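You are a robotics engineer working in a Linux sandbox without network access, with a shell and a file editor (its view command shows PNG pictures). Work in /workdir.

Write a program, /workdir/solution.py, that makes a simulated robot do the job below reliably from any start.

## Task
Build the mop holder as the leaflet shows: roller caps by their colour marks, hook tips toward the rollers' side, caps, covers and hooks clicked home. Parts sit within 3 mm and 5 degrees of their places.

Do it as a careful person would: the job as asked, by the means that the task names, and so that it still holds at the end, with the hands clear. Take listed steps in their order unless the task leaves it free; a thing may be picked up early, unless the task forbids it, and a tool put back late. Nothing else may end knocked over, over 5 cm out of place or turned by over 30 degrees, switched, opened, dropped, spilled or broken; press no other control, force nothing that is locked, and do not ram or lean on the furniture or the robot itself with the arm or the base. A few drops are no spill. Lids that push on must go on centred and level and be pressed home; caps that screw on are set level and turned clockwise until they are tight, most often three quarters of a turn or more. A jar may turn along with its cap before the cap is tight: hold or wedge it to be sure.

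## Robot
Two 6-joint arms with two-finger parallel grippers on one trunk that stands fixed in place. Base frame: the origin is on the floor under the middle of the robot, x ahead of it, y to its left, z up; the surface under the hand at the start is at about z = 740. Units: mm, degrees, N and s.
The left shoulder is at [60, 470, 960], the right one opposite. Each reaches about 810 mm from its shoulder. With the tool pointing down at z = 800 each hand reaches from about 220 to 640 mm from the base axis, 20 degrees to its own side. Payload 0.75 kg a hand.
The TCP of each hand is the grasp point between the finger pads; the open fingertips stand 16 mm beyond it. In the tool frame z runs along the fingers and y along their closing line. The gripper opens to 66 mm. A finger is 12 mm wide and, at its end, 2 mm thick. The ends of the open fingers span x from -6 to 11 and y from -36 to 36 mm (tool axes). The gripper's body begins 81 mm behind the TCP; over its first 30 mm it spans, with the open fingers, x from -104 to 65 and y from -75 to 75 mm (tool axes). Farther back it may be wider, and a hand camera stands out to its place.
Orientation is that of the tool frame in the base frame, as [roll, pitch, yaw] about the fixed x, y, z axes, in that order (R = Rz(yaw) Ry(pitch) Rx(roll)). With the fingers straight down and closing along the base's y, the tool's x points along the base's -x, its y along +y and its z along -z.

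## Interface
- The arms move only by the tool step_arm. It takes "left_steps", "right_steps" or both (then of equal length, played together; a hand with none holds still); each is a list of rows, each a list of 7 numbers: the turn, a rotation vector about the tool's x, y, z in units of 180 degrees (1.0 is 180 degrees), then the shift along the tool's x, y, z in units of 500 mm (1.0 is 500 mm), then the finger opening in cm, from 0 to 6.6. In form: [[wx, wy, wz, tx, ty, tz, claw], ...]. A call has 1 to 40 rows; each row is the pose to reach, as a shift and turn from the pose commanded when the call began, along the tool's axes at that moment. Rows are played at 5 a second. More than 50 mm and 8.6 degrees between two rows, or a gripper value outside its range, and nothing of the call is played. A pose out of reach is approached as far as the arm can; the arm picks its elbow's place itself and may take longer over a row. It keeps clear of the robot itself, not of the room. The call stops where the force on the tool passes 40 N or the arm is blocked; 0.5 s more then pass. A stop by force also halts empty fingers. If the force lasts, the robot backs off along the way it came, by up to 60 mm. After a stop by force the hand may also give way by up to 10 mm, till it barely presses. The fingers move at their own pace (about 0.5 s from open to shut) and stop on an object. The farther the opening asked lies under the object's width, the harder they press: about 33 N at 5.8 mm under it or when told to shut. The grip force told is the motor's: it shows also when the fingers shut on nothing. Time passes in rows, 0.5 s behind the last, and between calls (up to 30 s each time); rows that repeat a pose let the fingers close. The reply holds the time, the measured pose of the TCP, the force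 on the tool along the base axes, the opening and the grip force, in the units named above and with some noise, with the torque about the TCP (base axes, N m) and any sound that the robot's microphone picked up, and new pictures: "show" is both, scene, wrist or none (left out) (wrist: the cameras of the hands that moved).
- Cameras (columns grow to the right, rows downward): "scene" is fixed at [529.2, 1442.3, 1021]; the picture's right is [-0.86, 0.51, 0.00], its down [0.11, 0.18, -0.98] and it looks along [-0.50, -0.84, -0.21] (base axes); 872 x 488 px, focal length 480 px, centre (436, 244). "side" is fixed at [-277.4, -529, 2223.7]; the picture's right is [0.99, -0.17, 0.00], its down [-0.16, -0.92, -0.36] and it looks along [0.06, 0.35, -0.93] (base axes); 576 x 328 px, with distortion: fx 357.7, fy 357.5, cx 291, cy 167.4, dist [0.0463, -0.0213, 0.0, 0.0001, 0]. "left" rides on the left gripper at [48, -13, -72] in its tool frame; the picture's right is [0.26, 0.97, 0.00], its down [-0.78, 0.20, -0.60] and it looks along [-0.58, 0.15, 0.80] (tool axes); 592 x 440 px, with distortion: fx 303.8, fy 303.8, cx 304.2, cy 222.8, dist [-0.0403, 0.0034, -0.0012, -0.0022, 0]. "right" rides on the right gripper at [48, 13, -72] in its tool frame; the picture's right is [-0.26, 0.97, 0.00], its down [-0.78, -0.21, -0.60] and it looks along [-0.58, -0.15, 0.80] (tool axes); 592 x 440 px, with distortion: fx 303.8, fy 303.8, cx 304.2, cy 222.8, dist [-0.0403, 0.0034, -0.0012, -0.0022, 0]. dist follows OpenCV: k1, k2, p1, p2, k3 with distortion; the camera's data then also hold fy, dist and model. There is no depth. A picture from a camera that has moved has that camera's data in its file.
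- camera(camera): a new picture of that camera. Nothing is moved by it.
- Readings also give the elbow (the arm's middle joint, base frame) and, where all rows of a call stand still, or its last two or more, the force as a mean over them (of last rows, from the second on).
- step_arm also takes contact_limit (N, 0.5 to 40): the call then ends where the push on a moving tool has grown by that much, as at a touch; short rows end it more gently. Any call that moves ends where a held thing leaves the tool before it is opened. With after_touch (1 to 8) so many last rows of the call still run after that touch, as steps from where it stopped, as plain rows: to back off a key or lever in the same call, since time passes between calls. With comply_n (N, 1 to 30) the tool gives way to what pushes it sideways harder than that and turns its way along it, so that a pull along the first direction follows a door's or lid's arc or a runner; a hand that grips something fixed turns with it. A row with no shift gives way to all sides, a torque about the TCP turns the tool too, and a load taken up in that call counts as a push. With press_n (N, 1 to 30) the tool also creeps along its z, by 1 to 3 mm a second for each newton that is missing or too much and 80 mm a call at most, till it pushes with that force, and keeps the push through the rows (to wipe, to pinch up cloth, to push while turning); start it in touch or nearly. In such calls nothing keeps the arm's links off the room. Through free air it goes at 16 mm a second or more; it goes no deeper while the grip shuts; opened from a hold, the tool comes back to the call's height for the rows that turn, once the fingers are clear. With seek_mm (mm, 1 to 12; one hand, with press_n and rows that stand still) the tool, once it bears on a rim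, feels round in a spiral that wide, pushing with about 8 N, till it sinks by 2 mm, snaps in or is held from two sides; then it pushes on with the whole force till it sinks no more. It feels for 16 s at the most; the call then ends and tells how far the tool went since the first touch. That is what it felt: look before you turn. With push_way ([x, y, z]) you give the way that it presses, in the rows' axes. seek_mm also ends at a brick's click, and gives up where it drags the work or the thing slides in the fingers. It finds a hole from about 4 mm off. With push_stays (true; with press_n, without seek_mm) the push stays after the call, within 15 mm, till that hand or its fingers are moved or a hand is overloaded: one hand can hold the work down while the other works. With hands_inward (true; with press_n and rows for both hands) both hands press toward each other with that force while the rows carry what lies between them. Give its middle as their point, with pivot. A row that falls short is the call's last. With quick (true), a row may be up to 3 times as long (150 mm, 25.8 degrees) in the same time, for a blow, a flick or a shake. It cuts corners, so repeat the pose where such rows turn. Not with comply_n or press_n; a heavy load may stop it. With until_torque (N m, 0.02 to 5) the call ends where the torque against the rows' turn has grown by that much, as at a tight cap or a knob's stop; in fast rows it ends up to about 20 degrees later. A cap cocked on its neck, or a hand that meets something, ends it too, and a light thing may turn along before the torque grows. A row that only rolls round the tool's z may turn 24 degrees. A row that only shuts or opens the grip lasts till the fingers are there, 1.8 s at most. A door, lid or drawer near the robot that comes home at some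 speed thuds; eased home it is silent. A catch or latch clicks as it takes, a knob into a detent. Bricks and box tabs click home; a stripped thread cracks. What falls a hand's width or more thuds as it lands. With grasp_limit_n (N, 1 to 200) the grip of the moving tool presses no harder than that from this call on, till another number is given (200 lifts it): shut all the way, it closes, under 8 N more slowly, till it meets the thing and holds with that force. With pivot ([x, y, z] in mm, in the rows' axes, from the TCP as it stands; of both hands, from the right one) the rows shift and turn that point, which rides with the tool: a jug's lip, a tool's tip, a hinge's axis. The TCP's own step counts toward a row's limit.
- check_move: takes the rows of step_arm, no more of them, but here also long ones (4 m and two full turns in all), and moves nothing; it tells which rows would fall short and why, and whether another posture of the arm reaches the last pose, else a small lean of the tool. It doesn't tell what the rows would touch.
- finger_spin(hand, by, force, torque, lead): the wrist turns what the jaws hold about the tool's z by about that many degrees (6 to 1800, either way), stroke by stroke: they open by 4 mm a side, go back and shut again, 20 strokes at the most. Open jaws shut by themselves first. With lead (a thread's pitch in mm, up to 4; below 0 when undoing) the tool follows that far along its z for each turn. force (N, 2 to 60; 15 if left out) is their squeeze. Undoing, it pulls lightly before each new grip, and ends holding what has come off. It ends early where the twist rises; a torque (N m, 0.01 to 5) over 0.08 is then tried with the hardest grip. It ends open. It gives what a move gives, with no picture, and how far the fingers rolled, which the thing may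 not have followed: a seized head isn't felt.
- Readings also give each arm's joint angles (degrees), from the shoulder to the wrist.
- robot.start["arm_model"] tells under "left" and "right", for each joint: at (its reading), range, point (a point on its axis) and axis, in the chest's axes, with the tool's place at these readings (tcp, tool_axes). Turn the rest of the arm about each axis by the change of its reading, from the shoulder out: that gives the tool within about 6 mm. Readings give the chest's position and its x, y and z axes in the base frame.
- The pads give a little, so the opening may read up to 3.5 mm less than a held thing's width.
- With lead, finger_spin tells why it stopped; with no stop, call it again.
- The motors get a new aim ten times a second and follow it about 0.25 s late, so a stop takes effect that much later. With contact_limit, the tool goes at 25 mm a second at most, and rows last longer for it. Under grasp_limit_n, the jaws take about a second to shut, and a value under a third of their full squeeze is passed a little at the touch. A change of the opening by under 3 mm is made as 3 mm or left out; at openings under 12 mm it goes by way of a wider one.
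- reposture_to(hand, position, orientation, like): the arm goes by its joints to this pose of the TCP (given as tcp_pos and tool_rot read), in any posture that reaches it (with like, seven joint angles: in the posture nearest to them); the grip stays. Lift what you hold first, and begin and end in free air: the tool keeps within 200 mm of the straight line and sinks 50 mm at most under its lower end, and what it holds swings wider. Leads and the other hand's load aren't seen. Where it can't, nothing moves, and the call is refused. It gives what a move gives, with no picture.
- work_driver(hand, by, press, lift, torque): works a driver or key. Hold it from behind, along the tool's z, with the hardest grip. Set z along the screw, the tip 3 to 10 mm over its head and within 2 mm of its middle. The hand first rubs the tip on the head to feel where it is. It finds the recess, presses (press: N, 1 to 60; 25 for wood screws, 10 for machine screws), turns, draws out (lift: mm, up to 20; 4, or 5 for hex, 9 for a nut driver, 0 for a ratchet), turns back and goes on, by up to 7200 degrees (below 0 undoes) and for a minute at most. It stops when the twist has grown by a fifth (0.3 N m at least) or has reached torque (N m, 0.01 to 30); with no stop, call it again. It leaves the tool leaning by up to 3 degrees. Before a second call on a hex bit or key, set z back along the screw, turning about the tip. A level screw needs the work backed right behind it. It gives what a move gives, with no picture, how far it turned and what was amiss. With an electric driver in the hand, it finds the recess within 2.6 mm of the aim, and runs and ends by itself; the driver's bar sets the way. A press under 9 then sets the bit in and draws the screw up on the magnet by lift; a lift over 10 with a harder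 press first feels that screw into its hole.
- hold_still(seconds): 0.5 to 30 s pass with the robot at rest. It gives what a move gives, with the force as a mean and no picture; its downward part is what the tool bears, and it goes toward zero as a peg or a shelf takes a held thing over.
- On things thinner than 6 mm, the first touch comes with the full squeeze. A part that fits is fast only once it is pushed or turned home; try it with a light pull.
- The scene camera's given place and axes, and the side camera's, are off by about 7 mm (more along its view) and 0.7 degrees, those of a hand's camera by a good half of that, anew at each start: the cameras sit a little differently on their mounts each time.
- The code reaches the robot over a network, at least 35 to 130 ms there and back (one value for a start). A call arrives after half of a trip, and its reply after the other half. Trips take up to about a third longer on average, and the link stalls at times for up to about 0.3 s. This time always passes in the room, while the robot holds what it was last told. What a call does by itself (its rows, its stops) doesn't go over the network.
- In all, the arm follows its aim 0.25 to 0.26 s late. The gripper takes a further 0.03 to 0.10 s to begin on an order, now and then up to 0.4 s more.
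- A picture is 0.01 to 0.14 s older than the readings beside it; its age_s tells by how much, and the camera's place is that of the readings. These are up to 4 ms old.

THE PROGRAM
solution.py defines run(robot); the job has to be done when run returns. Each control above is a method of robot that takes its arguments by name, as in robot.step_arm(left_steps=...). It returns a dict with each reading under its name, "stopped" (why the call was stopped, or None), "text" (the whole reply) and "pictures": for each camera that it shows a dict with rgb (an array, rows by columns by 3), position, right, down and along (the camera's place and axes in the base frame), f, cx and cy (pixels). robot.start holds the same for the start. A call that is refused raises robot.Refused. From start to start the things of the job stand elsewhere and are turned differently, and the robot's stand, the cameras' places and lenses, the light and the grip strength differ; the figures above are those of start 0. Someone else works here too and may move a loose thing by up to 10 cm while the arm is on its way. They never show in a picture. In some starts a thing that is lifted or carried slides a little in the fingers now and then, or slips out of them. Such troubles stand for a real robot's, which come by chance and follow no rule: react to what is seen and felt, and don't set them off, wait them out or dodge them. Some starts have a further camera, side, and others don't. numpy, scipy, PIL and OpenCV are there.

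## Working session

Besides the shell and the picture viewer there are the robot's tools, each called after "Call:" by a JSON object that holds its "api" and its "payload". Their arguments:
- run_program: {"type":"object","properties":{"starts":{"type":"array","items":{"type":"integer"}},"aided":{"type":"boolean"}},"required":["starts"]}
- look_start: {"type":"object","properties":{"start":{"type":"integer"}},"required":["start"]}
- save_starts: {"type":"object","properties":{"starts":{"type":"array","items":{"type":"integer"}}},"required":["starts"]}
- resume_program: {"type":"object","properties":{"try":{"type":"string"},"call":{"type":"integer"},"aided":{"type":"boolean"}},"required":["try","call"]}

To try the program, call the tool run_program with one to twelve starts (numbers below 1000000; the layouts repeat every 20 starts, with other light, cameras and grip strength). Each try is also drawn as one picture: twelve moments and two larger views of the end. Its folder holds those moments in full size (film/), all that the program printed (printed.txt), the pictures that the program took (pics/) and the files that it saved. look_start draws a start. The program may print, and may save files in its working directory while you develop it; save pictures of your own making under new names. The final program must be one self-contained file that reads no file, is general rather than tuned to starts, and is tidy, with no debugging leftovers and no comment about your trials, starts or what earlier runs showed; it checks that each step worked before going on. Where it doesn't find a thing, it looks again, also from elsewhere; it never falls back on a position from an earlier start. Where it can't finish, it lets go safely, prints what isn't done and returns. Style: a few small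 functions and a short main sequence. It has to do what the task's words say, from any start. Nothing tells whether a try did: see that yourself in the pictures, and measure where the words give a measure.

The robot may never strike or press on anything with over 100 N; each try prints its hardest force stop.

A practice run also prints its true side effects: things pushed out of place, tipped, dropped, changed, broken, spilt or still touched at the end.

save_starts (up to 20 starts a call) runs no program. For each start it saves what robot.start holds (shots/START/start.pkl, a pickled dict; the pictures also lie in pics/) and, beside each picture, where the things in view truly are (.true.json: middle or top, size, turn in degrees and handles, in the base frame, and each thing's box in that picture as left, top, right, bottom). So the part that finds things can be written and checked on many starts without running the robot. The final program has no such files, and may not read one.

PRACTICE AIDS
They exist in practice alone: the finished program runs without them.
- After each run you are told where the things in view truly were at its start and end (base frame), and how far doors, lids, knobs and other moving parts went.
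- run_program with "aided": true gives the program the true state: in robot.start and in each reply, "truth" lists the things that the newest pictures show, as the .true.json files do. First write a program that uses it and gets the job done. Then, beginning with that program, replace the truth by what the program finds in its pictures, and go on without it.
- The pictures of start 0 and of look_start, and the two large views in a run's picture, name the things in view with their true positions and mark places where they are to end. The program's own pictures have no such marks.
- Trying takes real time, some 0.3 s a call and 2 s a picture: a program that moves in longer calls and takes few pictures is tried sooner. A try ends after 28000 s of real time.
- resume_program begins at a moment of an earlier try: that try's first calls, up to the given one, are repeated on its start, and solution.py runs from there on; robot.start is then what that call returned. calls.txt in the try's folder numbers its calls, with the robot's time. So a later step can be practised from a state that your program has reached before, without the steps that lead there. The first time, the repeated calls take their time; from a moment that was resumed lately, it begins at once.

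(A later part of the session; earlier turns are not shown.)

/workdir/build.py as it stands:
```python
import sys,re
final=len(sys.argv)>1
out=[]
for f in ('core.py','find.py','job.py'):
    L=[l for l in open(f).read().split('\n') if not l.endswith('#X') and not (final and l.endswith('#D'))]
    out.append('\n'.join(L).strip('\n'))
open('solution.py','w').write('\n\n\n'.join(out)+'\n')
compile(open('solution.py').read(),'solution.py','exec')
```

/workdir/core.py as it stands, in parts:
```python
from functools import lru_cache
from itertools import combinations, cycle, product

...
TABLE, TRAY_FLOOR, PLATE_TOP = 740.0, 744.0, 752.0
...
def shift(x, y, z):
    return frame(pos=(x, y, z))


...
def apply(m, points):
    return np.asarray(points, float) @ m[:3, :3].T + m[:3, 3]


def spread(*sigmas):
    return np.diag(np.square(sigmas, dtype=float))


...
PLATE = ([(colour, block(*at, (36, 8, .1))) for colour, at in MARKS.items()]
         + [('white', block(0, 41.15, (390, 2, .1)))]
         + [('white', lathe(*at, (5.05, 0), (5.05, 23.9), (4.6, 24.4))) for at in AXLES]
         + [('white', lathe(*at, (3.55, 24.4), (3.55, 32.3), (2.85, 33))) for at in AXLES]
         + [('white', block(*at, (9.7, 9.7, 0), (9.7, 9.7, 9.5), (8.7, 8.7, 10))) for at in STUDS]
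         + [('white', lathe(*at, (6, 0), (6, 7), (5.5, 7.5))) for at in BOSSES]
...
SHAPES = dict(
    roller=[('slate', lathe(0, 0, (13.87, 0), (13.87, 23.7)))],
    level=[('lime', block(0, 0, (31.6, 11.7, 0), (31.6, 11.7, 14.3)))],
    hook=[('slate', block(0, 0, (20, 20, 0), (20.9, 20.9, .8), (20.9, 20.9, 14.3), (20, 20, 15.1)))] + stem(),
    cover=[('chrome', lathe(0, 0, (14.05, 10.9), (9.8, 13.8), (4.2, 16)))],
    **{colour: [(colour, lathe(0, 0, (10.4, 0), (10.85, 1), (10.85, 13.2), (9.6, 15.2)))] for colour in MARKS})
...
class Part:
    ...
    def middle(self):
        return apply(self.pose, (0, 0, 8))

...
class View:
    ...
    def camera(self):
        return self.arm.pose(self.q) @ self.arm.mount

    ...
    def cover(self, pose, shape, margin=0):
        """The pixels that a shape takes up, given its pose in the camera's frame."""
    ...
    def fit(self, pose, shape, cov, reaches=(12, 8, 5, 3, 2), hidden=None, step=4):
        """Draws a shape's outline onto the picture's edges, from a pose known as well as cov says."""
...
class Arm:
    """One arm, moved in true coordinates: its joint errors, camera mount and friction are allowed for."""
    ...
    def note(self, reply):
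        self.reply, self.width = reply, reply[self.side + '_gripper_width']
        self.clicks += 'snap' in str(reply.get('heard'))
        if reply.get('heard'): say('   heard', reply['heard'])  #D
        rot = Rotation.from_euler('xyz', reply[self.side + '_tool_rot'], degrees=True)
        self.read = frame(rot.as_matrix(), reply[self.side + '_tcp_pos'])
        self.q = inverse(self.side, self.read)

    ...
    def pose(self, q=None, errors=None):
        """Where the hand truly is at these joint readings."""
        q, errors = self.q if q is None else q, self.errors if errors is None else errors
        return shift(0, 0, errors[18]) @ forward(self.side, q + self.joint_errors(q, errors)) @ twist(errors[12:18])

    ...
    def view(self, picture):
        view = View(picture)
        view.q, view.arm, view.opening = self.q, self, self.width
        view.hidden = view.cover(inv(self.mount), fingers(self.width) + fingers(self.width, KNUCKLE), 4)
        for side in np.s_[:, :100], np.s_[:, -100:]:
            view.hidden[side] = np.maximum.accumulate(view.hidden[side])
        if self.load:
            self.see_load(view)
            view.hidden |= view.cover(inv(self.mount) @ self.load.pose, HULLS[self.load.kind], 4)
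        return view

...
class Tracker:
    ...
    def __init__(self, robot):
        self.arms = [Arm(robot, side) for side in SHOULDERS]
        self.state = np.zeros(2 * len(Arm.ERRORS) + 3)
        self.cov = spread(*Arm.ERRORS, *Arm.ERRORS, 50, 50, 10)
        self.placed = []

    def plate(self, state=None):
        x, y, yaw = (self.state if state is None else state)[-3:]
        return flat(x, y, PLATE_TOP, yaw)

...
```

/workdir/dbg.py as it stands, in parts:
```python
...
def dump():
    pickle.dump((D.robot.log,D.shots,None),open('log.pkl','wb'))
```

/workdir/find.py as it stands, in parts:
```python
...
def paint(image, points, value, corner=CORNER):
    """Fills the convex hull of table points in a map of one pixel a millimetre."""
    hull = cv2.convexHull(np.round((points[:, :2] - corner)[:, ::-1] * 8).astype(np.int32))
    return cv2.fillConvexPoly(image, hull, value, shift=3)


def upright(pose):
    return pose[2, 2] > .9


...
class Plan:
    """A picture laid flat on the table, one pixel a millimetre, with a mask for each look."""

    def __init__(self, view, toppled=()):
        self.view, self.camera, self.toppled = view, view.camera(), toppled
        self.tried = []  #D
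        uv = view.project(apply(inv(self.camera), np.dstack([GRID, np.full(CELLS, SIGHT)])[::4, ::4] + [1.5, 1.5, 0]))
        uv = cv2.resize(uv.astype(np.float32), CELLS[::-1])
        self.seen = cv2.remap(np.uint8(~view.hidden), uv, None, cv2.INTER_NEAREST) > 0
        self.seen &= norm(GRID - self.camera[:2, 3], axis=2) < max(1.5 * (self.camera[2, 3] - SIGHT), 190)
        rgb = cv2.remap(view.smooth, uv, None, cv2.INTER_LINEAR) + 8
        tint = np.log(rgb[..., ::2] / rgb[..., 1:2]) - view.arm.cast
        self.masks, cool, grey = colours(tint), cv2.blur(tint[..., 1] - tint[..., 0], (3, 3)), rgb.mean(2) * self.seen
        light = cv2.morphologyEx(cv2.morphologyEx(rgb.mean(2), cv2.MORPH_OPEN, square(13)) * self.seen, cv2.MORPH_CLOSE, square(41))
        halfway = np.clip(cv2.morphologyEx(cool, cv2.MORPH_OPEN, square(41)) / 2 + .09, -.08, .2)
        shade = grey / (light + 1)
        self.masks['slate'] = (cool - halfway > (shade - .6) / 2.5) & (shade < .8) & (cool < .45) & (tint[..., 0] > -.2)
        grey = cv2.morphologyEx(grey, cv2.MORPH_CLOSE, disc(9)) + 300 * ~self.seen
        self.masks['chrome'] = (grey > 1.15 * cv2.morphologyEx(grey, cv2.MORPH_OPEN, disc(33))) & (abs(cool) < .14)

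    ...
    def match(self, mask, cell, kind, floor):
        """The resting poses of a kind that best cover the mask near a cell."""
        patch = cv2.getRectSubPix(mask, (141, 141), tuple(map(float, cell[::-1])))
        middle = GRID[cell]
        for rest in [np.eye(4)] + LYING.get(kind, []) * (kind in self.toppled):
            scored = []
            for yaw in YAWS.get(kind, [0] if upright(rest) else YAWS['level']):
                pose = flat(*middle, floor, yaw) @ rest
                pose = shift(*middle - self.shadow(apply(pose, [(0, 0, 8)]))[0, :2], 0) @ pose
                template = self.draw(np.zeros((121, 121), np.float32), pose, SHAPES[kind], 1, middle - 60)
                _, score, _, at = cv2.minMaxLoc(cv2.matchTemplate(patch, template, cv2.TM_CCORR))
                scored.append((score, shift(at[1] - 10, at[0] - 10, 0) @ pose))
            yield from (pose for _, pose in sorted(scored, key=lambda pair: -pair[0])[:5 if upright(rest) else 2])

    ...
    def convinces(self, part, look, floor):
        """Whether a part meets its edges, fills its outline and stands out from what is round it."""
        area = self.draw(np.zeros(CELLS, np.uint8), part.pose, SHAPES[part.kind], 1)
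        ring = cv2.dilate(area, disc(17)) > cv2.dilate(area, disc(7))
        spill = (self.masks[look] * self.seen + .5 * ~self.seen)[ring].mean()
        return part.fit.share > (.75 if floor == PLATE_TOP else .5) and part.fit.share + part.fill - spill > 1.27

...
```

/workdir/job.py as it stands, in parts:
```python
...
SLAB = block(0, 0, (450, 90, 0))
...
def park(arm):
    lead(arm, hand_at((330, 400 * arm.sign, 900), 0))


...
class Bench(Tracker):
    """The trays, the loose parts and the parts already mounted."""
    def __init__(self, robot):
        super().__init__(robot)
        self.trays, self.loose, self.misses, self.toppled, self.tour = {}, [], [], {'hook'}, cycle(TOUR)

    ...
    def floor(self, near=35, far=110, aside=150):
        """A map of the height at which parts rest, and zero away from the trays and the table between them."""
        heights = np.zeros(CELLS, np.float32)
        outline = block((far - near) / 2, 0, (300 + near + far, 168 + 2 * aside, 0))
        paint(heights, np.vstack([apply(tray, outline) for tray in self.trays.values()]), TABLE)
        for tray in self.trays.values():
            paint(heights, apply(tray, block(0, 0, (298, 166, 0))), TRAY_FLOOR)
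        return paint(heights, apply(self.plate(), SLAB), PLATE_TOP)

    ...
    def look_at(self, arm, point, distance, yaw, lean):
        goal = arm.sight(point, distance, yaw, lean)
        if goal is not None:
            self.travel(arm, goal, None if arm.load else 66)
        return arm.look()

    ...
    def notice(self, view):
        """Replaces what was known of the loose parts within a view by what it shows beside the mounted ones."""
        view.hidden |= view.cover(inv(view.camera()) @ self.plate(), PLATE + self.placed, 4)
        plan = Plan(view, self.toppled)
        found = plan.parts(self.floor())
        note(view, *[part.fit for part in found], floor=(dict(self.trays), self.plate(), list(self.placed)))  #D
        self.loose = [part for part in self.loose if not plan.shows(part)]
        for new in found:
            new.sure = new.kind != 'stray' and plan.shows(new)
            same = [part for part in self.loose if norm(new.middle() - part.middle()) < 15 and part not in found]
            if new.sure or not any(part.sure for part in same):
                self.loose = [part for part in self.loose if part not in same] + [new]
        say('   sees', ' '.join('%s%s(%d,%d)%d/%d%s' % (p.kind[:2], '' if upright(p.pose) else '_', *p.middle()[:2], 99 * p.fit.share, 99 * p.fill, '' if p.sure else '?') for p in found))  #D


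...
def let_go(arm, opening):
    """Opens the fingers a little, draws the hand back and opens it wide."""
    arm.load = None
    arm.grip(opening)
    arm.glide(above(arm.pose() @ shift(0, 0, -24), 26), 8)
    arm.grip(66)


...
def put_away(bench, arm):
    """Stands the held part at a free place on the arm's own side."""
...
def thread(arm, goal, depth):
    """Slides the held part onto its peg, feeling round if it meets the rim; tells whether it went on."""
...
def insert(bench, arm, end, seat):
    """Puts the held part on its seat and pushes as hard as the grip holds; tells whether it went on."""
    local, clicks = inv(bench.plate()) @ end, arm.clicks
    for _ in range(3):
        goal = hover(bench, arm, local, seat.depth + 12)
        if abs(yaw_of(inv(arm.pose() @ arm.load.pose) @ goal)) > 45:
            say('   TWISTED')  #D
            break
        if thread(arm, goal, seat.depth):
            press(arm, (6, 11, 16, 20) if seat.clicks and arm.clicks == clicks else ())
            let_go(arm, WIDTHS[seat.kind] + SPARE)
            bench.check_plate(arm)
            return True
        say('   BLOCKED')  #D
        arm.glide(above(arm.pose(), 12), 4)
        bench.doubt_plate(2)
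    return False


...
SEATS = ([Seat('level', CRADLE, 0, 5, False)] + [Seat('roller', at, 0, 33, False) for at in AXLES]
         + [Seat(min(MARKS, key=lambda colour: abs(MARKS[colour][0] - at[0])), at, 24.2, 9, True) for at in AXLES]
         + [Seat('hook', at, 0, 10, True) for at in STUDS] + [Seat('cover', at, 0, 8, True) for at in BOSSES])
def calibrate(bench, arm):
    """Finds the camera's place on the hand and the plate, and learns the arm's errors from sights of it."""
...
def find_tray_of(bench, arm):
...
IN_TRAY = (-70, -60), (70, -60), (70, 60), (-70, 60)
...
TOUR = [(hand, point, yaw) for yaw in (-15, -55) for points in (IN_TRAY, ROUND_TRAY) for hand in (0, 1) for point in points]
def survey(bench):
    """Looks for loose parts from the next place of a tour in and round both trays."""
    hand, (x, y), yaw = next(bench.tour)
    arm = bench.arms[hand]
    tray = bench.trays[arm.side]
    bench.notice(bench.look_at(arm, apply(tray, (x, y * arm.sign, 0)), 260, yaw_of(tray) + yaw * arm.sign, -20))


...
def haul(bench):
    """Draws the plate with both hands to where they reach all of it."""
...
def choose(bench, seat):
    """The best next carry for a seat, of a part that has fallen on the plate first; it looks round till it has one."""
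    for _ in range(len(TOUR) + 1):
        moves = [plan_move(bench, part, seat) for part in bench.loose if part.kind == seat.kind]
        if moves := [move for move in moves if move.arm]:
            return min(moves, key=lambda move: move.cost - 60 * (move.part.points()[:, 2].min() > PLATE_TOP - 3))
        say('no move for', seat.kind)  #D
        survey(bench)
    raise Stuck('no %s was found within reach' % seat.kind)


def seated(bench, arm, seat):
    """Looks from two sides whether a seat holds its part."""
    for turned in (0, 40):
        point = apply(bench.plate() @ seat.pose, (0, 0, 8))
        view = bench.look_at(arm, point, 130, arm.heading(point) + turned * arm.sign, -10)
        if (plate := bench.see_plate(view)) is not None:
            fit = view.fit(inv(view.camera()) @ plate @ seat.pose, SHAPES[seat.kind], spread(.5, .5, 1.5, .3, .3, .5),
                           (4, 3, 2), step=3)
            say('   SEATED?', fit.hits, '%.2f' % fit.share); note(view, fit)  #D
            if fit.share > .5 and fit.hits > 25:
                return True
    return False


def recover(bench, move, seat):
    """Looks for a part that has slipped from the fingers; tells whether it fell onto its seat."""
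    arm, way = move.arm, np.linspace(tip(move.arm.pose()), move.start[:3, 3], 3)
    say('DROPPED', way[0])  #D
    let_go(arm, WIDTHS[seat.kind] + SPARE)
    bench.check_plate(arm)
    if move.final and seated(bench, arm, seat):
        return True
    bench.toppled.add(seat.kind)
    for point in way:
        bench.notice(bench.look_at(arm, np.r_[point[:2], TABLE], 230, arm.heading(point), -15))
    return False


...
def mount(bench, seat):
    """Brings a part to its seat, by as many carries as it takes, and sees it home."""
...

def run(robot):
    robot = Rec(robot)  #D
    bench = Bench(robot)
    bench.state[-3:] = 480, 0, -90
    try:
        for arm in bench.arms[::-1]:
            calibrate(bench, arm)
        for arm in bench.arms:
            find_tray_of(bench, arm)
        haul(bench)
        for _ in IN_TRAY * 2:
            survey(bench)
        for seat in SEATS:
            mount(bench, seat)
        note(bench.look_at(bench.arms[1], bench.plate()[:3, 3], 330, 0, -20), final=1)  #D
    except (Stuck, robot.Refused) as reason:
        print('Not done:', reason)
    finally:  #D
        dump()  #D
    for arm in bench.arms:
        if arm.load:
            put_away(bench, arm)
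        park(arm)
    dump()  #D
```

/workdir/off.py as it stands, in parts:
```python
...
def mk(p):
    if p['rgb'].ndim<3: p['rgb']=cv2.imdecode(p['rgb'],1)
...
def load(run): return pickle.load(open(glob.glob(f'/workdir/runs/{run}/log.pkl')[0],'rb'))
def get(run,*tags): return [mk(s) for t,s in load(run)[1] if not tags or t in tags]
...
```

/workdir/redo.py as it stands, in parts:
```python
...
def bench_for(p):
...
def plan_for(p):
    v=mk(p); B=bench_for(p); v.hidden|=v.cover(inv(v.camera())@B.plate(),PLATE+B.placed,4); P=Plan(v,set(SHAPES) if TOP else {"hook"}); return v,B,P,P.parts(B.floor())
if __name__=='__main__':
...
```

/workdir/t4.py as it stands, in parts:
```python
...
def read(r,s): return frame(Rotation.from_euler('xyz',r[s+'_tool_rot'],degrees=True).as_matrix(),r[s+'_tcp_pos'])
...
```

View /workdir/v/a.png

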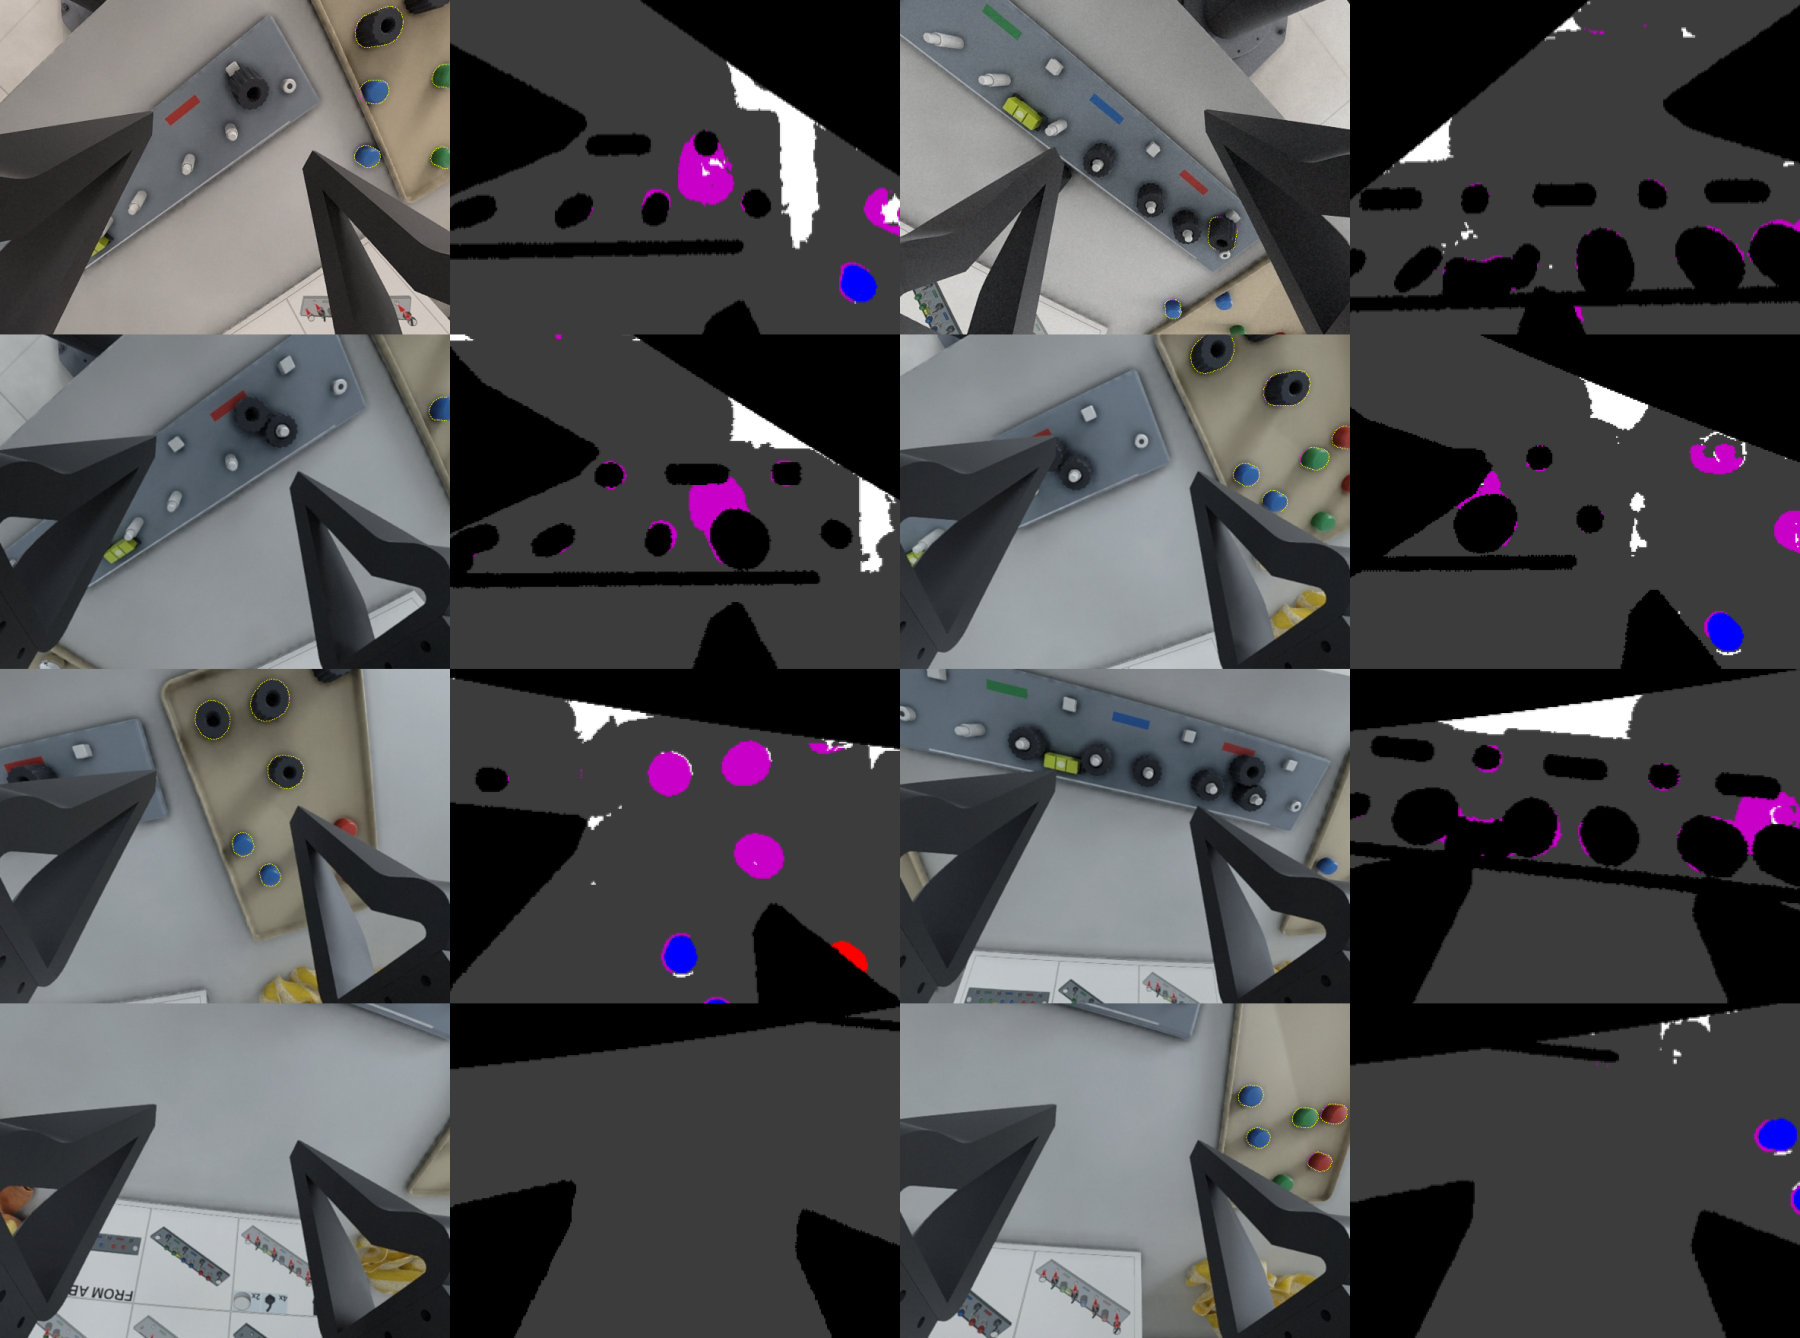

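```bash
cd /workdir && python3 - <<'E'
s=open('find.py').read()
s=s.replace("def __init__(self, view, toppled=()):\n        self.view, self.camera, self.toppled = view, view.camera(), toppled","def __init__(self, view, fallen=()):\n        self.view, self.camera, self.fallen = view, view.camera(), fallen")
s=s.replace("LYING.get(kind, []) * (kind in self.toppled):","LYING.get(kind, []) * (kind in ('hook', *self.fallen)):")
s=s.replace('''        """Whether a part meets its edges, fills its outline and stands out from what is round it."""
''','''        """Whether a part meets its edges, fills its outline and stands out; one fallen on the plate may lie askew."""
        if floor == PLATE_TOP and part.kind in self.fallen:
            return part.fill > .6
''')
open('find.py','w').write(s)
s=open('job.py').read()
s=s.replace("self.trays, self.loose, self.misses, self.toppled, self.tour = {}, [], [], {'hook'}, cycle(TOUR)","self.trays, self.loose, self.misses, self.fallen, self.tour = {}, [], [], set(), cycle(TOUR)")
s=s.replace("Plan(view, self.toppled)","Plan(view, self.fallen)").replace("bench.toppled.add","bench.fallen.add")
open('job.py','w').write(s)
s=open('redo.py').read()
s=s.replace('set(SHAPES) if TOP else {"hook"}','TOP.split(",") if TOP else ()')
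open('redo.py','w').write(s)
E
cat > /tmp/onplate.py <<'E'
import sys; sys.path.insert(0,'/workdir')
from redo import *
for a in sys.argv[1:]:
    run,lo,hi,st=a.split(':'); out=[]; n=0
    for k,p in [(k,p) for k,p in load(run)[1] if 'floor' in p and int(lo)<=k<=int(hi)][::int(st)]:
        v=mk(p); B=bench_for(p)
        if not (v.cover(inv(v.camera())@B.plate(),[(None,SLAB)])&~v.hidden).sum()>3000: continue
        v,B,P,F=plan_for(p); n+=1
        on=[q for q in F if (abs(apply(inv(B.plate()),q.middle())[:2])<(225,45)).all()]
        if on: out.append('%d: '%k+' '.join('%s%s(%d,%d)%d/%d'%(q.kind[:2],'' if upright(q.pose) else '_',*apply(inv(B.plate()),q.middle())[:2],99*q.fit.share,99*q.fill) for q in on))
    print(run,n,'views;',' | '.join(out))
E
(TOP=roller python3 /tmp/onplate.py 030_start135:130:580:1 030_start141:153:460:1 > /tmp/l1.txt & TOP=roller,hook,red,green,blue,cover,level python3 /tmp/onplate.py 029_start117:0:9999:1 029_start120:0:9999:1 029_start114:0:9999:1 029_start122:0:9999:1 > /tmp/l2.txt; wait); cat /tmp/l1.txt /tmp/l2.txt
```

```text
030_start135 52 views; 130: ro(-173,-6)69/97 | 132: ro(-172,-7)59/95 | 134: ro(-172,-8)59/89 | 194: ro_(-167,-5)35/98 | 327: ro(-170,-7)70/88 | 329: ro(-170,-8)58/83 | 479: ro(-171,-6)59/88 | 481: ro_(-169,-14)77/65 | 511: ro(-171,-7)62/80 | 513: ro(-169,-9)54/80 | 527: ro(-171,-7)66/88 | 529: ro_(-163,-11)41/81 | 545: ro(-169,-7)44/73 | 575: ro(-171,-6)68/89
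030_start141 44 views; 153: ro(-119,-8)21/76 | 214: ro(-190,-17)67/96 ro(-125,-11)37/82 | 216: ro(-191,-17)67/93 | 292: ro(-191,-16)88/97 ro_(-125,-12)16/77 | 319: ro(-125,-11)78/71 | 337: st(-119,-9)0/0 | 368: ro_(-116,-8)22/86 | 370: ro_(-115,-6)38/70 | 386: st(-119,-10)0/0 | 400: st(-113,-14)0/0 | 416: ro(-120,-5)21/85 | 418: ro(-124,-11)83/67 | 436: st(-119,-10)0/0
029_start117 40 views; 
029_start120 36 views; 772: co(223,35)64/66 st(174,30)0/0 | 856: co(222,34)54/63 st(173,29)0/0
029_start114 28 views; 
029_start122 30 views; 711: st(181,30)0/0 | 824: st(178,30)0/0
```

```bash
cd /workdir && python3 - <<'E'
s=open('find.py').read()
s=s.replace('''        if floor == PLATE_TOP and part.kind in self.fallen:
            return part.fill > .6
''','''        if floor == PLATE_TOP:
            return part.kind in self.fallen and part.fill > .6
''')
s=s.replace("part.fit.share > (.75 if floor == PLATE_TOP else .5) and","part.fit.share > .5 and")
open('find.py','w').write(s)
s=open('job.py').read()
s=s.replace('''        """A map of the height at which parts rest, and zero away from the trays and the table between them."""''','''        """A map of the height at which parts rest in and round the trays; the plate counts once a part has fallen."""''')
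s=s.replace("return paint(heights, apply(self.plate(), SLAB), PLATE_TOP)","return paint(heights, apply(self.plate(), SLAB), PLATE_TOP * bool(self.fallen))")
s=s.replace('''    for _ in range(len(TOUR) + 1):
        moves =''','''    for looks in range(2 * len(TOUR)):
        moves =''')
s=s.replace('''        say('no move for', seat.kind)  #D
''','''        say('no move for', seat.kind)  #D
        if looks == len(TOUR):
            bench.fallen.add(seat.kind)
''')
open('job.py','w').write(s)
E
cat /tmp/seated.py; cat > /tmp/seat2.py <<'E'
import sys; sys.path.insert(0,'/workdir')
from redo import *
for run,items in (('030_start141',[(128,1),(147,2),(150,2),(316,4),(479,7),(516,8),(518,8),(573,9),(575,9),(671,10),(809,13),(812,13),(1035,14),(1038,14),(1113,15),(2154,18),(2157,18)]),):
    S=dict(load(run)[1])
    for k,i in items:
        p=S[k]; v=mk(p); seat=SEATS[i]; P,placed=p['plate']
        f=v.fit(inv(v.camera())@P,PLATE+placed,spread(3,3,3,1,1,1),(8,5,3,2,2)); out=[]
        for lift in (0,4,8):
            g=v.fit(f.pose@seat.pose@shift(0,0,lift),SHAPES[seat.kind],spread(.7,.7,1.5,4,4,.5),(5,4,3,2),step=3)
            out.append('%d %.2f'%(g.hits,g.share))
        print(k,seat.kind,'%.2f'%f.share,out)
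E
python3 /tmp/seat2.py
```

```text
import sys,glob,re
sys.path.insert(0,'/workdir')
from job import *
from off import mk,load
def share(v,plate,placed,seat):
    pose=plate@seat.pose
    others=[(None,p) for _,p in moved(inv(seat.pose),PLATE+placed)]
    f=v.fit(pose@shift(0,0,.5),SHAPES[seat.kind],spread(.5,.5,1.5,.3,.3,.5),(4,3,2),step=3)
    return f
res={}
for d in sorted(glob.glob('/workdir/runs/029_*')):
    run=d.split('/')[-1]
    if run.endswith('116'): continue
    shots=[(k,p) for k,p in load(run)[1] if 'plate' in p]
    keys=[int(l.split()[0]) for l in open(d+'/log.txt') if 'RESULT' in l]
    out=[]
    for n,key in enumerate(keys):
        k,p=[(k,p) for k,p in shots if k<=key][-1]
        v=mk(p); plate,placed=p['plate']
        f=v.fit(inv(p['cam'])@plate,PLATE+placed,spread(3,3,2,.5,.5,.8),(8,5,3,2,2))
        g=share(v,f.pose,placed,SEATS[n]); res.setdefault(SEATS[n].kind,[[],[]])[0].append((g.share,g.hits,run[-3:],k))
        for s in SEATS[n+1:]:
            if s.kind in MARKS and n<6: continue
            g=share(v,f.pose,placed,s)
            if g.share and g.hits/g.share>25: res.setdefault(s.kind,[[],[]])[1].append((g.share,g.hits,run[-3:],k))
for kind,(pos,neg) in res.items():
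    print(kind,len(pos),'pos',[('%.2f'%a,b,c,d) for a,b,c,d in sorted(pos)[:5]],'median %.2f'%np.median([p[0] for p in pos]))
    print('   ',len(neg),'neg',[('%.2f'%a,b,c,d) for a,b,c,d in sorted(neg)[::-1][:5]])
128 roller 0.89 ['56 0.71', '48 0.60', '30 0.35']
147 roller 0.89 ['0 0.00', '8 0.09', '9 0.10']
150 roller 0.88 ['0 0.00', '9 0.11', '8 0.09']
316 roller 0.82 ['63 0.52', '64 0.52', '31 0.24']
479 red 0.78 ['58 1.00', '58 1.00', '58 1.00']
516 red 0.79 ['0 0.00', '0 0.00', '0 0.00']
518 red 0.79 ['0 0.00', '0 0.00', '0 0.00']
573 blue 0.82 ['49 0.83', '49 0.80', '47 0.77']
575 blue 0.77 ['13 0.22', '47 0.77', '43 0.68']
671 blue 0.86 ['1 0.02', '3 0.05', '3 0.05']
809 hook 0.83 ['3 0.03', '4 0.04', '1 0.01']
812 hook 0.84 ['5 0.05', '5 0.06', '4 0.04']
1035 hook 0.66 ['1 0.01', '0 0.00', '4 0.04']
1038 hook 0.90 ['0 0.00', '5 0.05', '6 0.06']
1113 hook 0.83 ['0 0.00', '0 0.00', '0 0.00']
2154 cover 0.94 ['0 0.00', '2 0.03', '3 0.04']
2157 cover 0.92 ['1 0.01', '12 0.17', '16 0.22']
```

```bash
cd /workdir && python3 - <<'E'
s=open('job.py').read()
s=s.replace('''spread(.5, .5, 1.5, .3, .3, .5),
                           (4, 3, 2), step=3)''','''spread(.7, .7, 1.5, 4, 4, .5),
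                           (5, 4, 3, 2), step=3)''')
s=s.replace("        if thread(arm, goal, seat.depth):\n","        if thread(arm, goal, seat.depth) or arm.clicks > clicks:\n")
s=s[:s.index("def run(robot):")]+'''def prepare(bench):
    """Finds the plate, the trays and the loose parts, and brings the plate within reach."""
    for arm in bench.arms[::-1]:
        calibrate(bench, arm)
    for arm in bench.arms:
        find_tray_of(bench, arm)
    haul(bench)
    for _ in IN_TRAY * 2:
        survey(bench)


def withdraw(bench, arm):
    """Lets go of whatever the hand still holds and takes it clear of the work."""
    with suppress(Dropped, arm.robot.Refused):
        if arm.load:
            put_away(bench, arm)
    if not arm.claw:
        let_go(arm, 36)
    park(arm)


def run(robot):
    robot = Rec(robot)  #D
    bench, empty = Bench(robot), list(SEATS)
    try:
        prepare(bench)
        while empty:
            mount(bench, empty[0])
            del empty[0]
        note(bench.look_at(bench.arms[1], bench.plate()[:3, 3], 330, 0, -20), final=1)  #D
    except (Stuck, robot.Refused) as reason:
        print('Not done, as %s: %s' % (reason, ', '.join(seat.kind for seat in empty)))
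    finally:  #D
        dump()  #D
    for arm in bench.arms:
        withdraw(bench, arm)
    dump()  #D
'''
open('job.py','w').write(s)
s=open('core.py').read()
s=s.replace("from functools import lru_cache\n","from contextlib import suppress\nfrom functools import lru_cache\n")
s=s.replace("self.state = np.zeros(2 * len(Arm.ERRORS) + 3)","self.state = np.r_[np.zeros(2 * len(Arm.ERRORS)), 480, 0, -90]  # the first look goes straight ahead")
s=s.replace("        for side in np.s_[:, :100], np.s_[:, -100:]:\n","        for side in np.s_[:, :100], np.s_[:, -100:]:  # the gripper's body fills the lower corners\n")
open('core.py','w').write(s)
E
python3 build.py && python3 -c "import solution" && python3 /tmp/plansim.py 1 10 | tail -3
```

```text
Traceback (most recent call last):
  File "/tmp/plansim.py", line 26, in <module>
    tray=trays['left' if 0<n<13 else 'right']; terr=b.terrain(); floor=b.floor()
                                                                       ~~~~~~~^^
  File "/workdir/job.py", line 67, in floor
    return paint(heights, apply(self.plate(), SLAB), PLATE_TOP * bool(self.fallen))
                                                                      ^^^^^^^^^^^
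AttributeError: 'Bench' object has no attribute 'fallen'
```

```bash
cd /workdir && sed -i 's/b\.misses *= *\[\]/b.misses=[]; b.fallen=set()/' /tmp/plansim.py && grep -n "fallen\|Bench" /tmp/plansim.py | head; python3 /tmp/plansim.py 1 6 | tail -3; cp core.py bak/core_031.py; cp find.py bak/find_031.py; cp job.py bak/job_031.py; grep -c INJECT solution.py
```

```text
10:    b=object.__new__(Bench); b.arms=[]
15:    b.state=np.zeros(41); b.placed=[]; b.trays=trays; b.loose=[]; b.misses=[]; b.fallen=set()
         r cost 73 crowd 26/0 to [ 430. -392.] lean -22/41 look -22 !!
         rF cost 6 crowd 0/0 to [ 368. -253.] lean 9/9 look 10
bad 0 [0 3 2 1]
0
```

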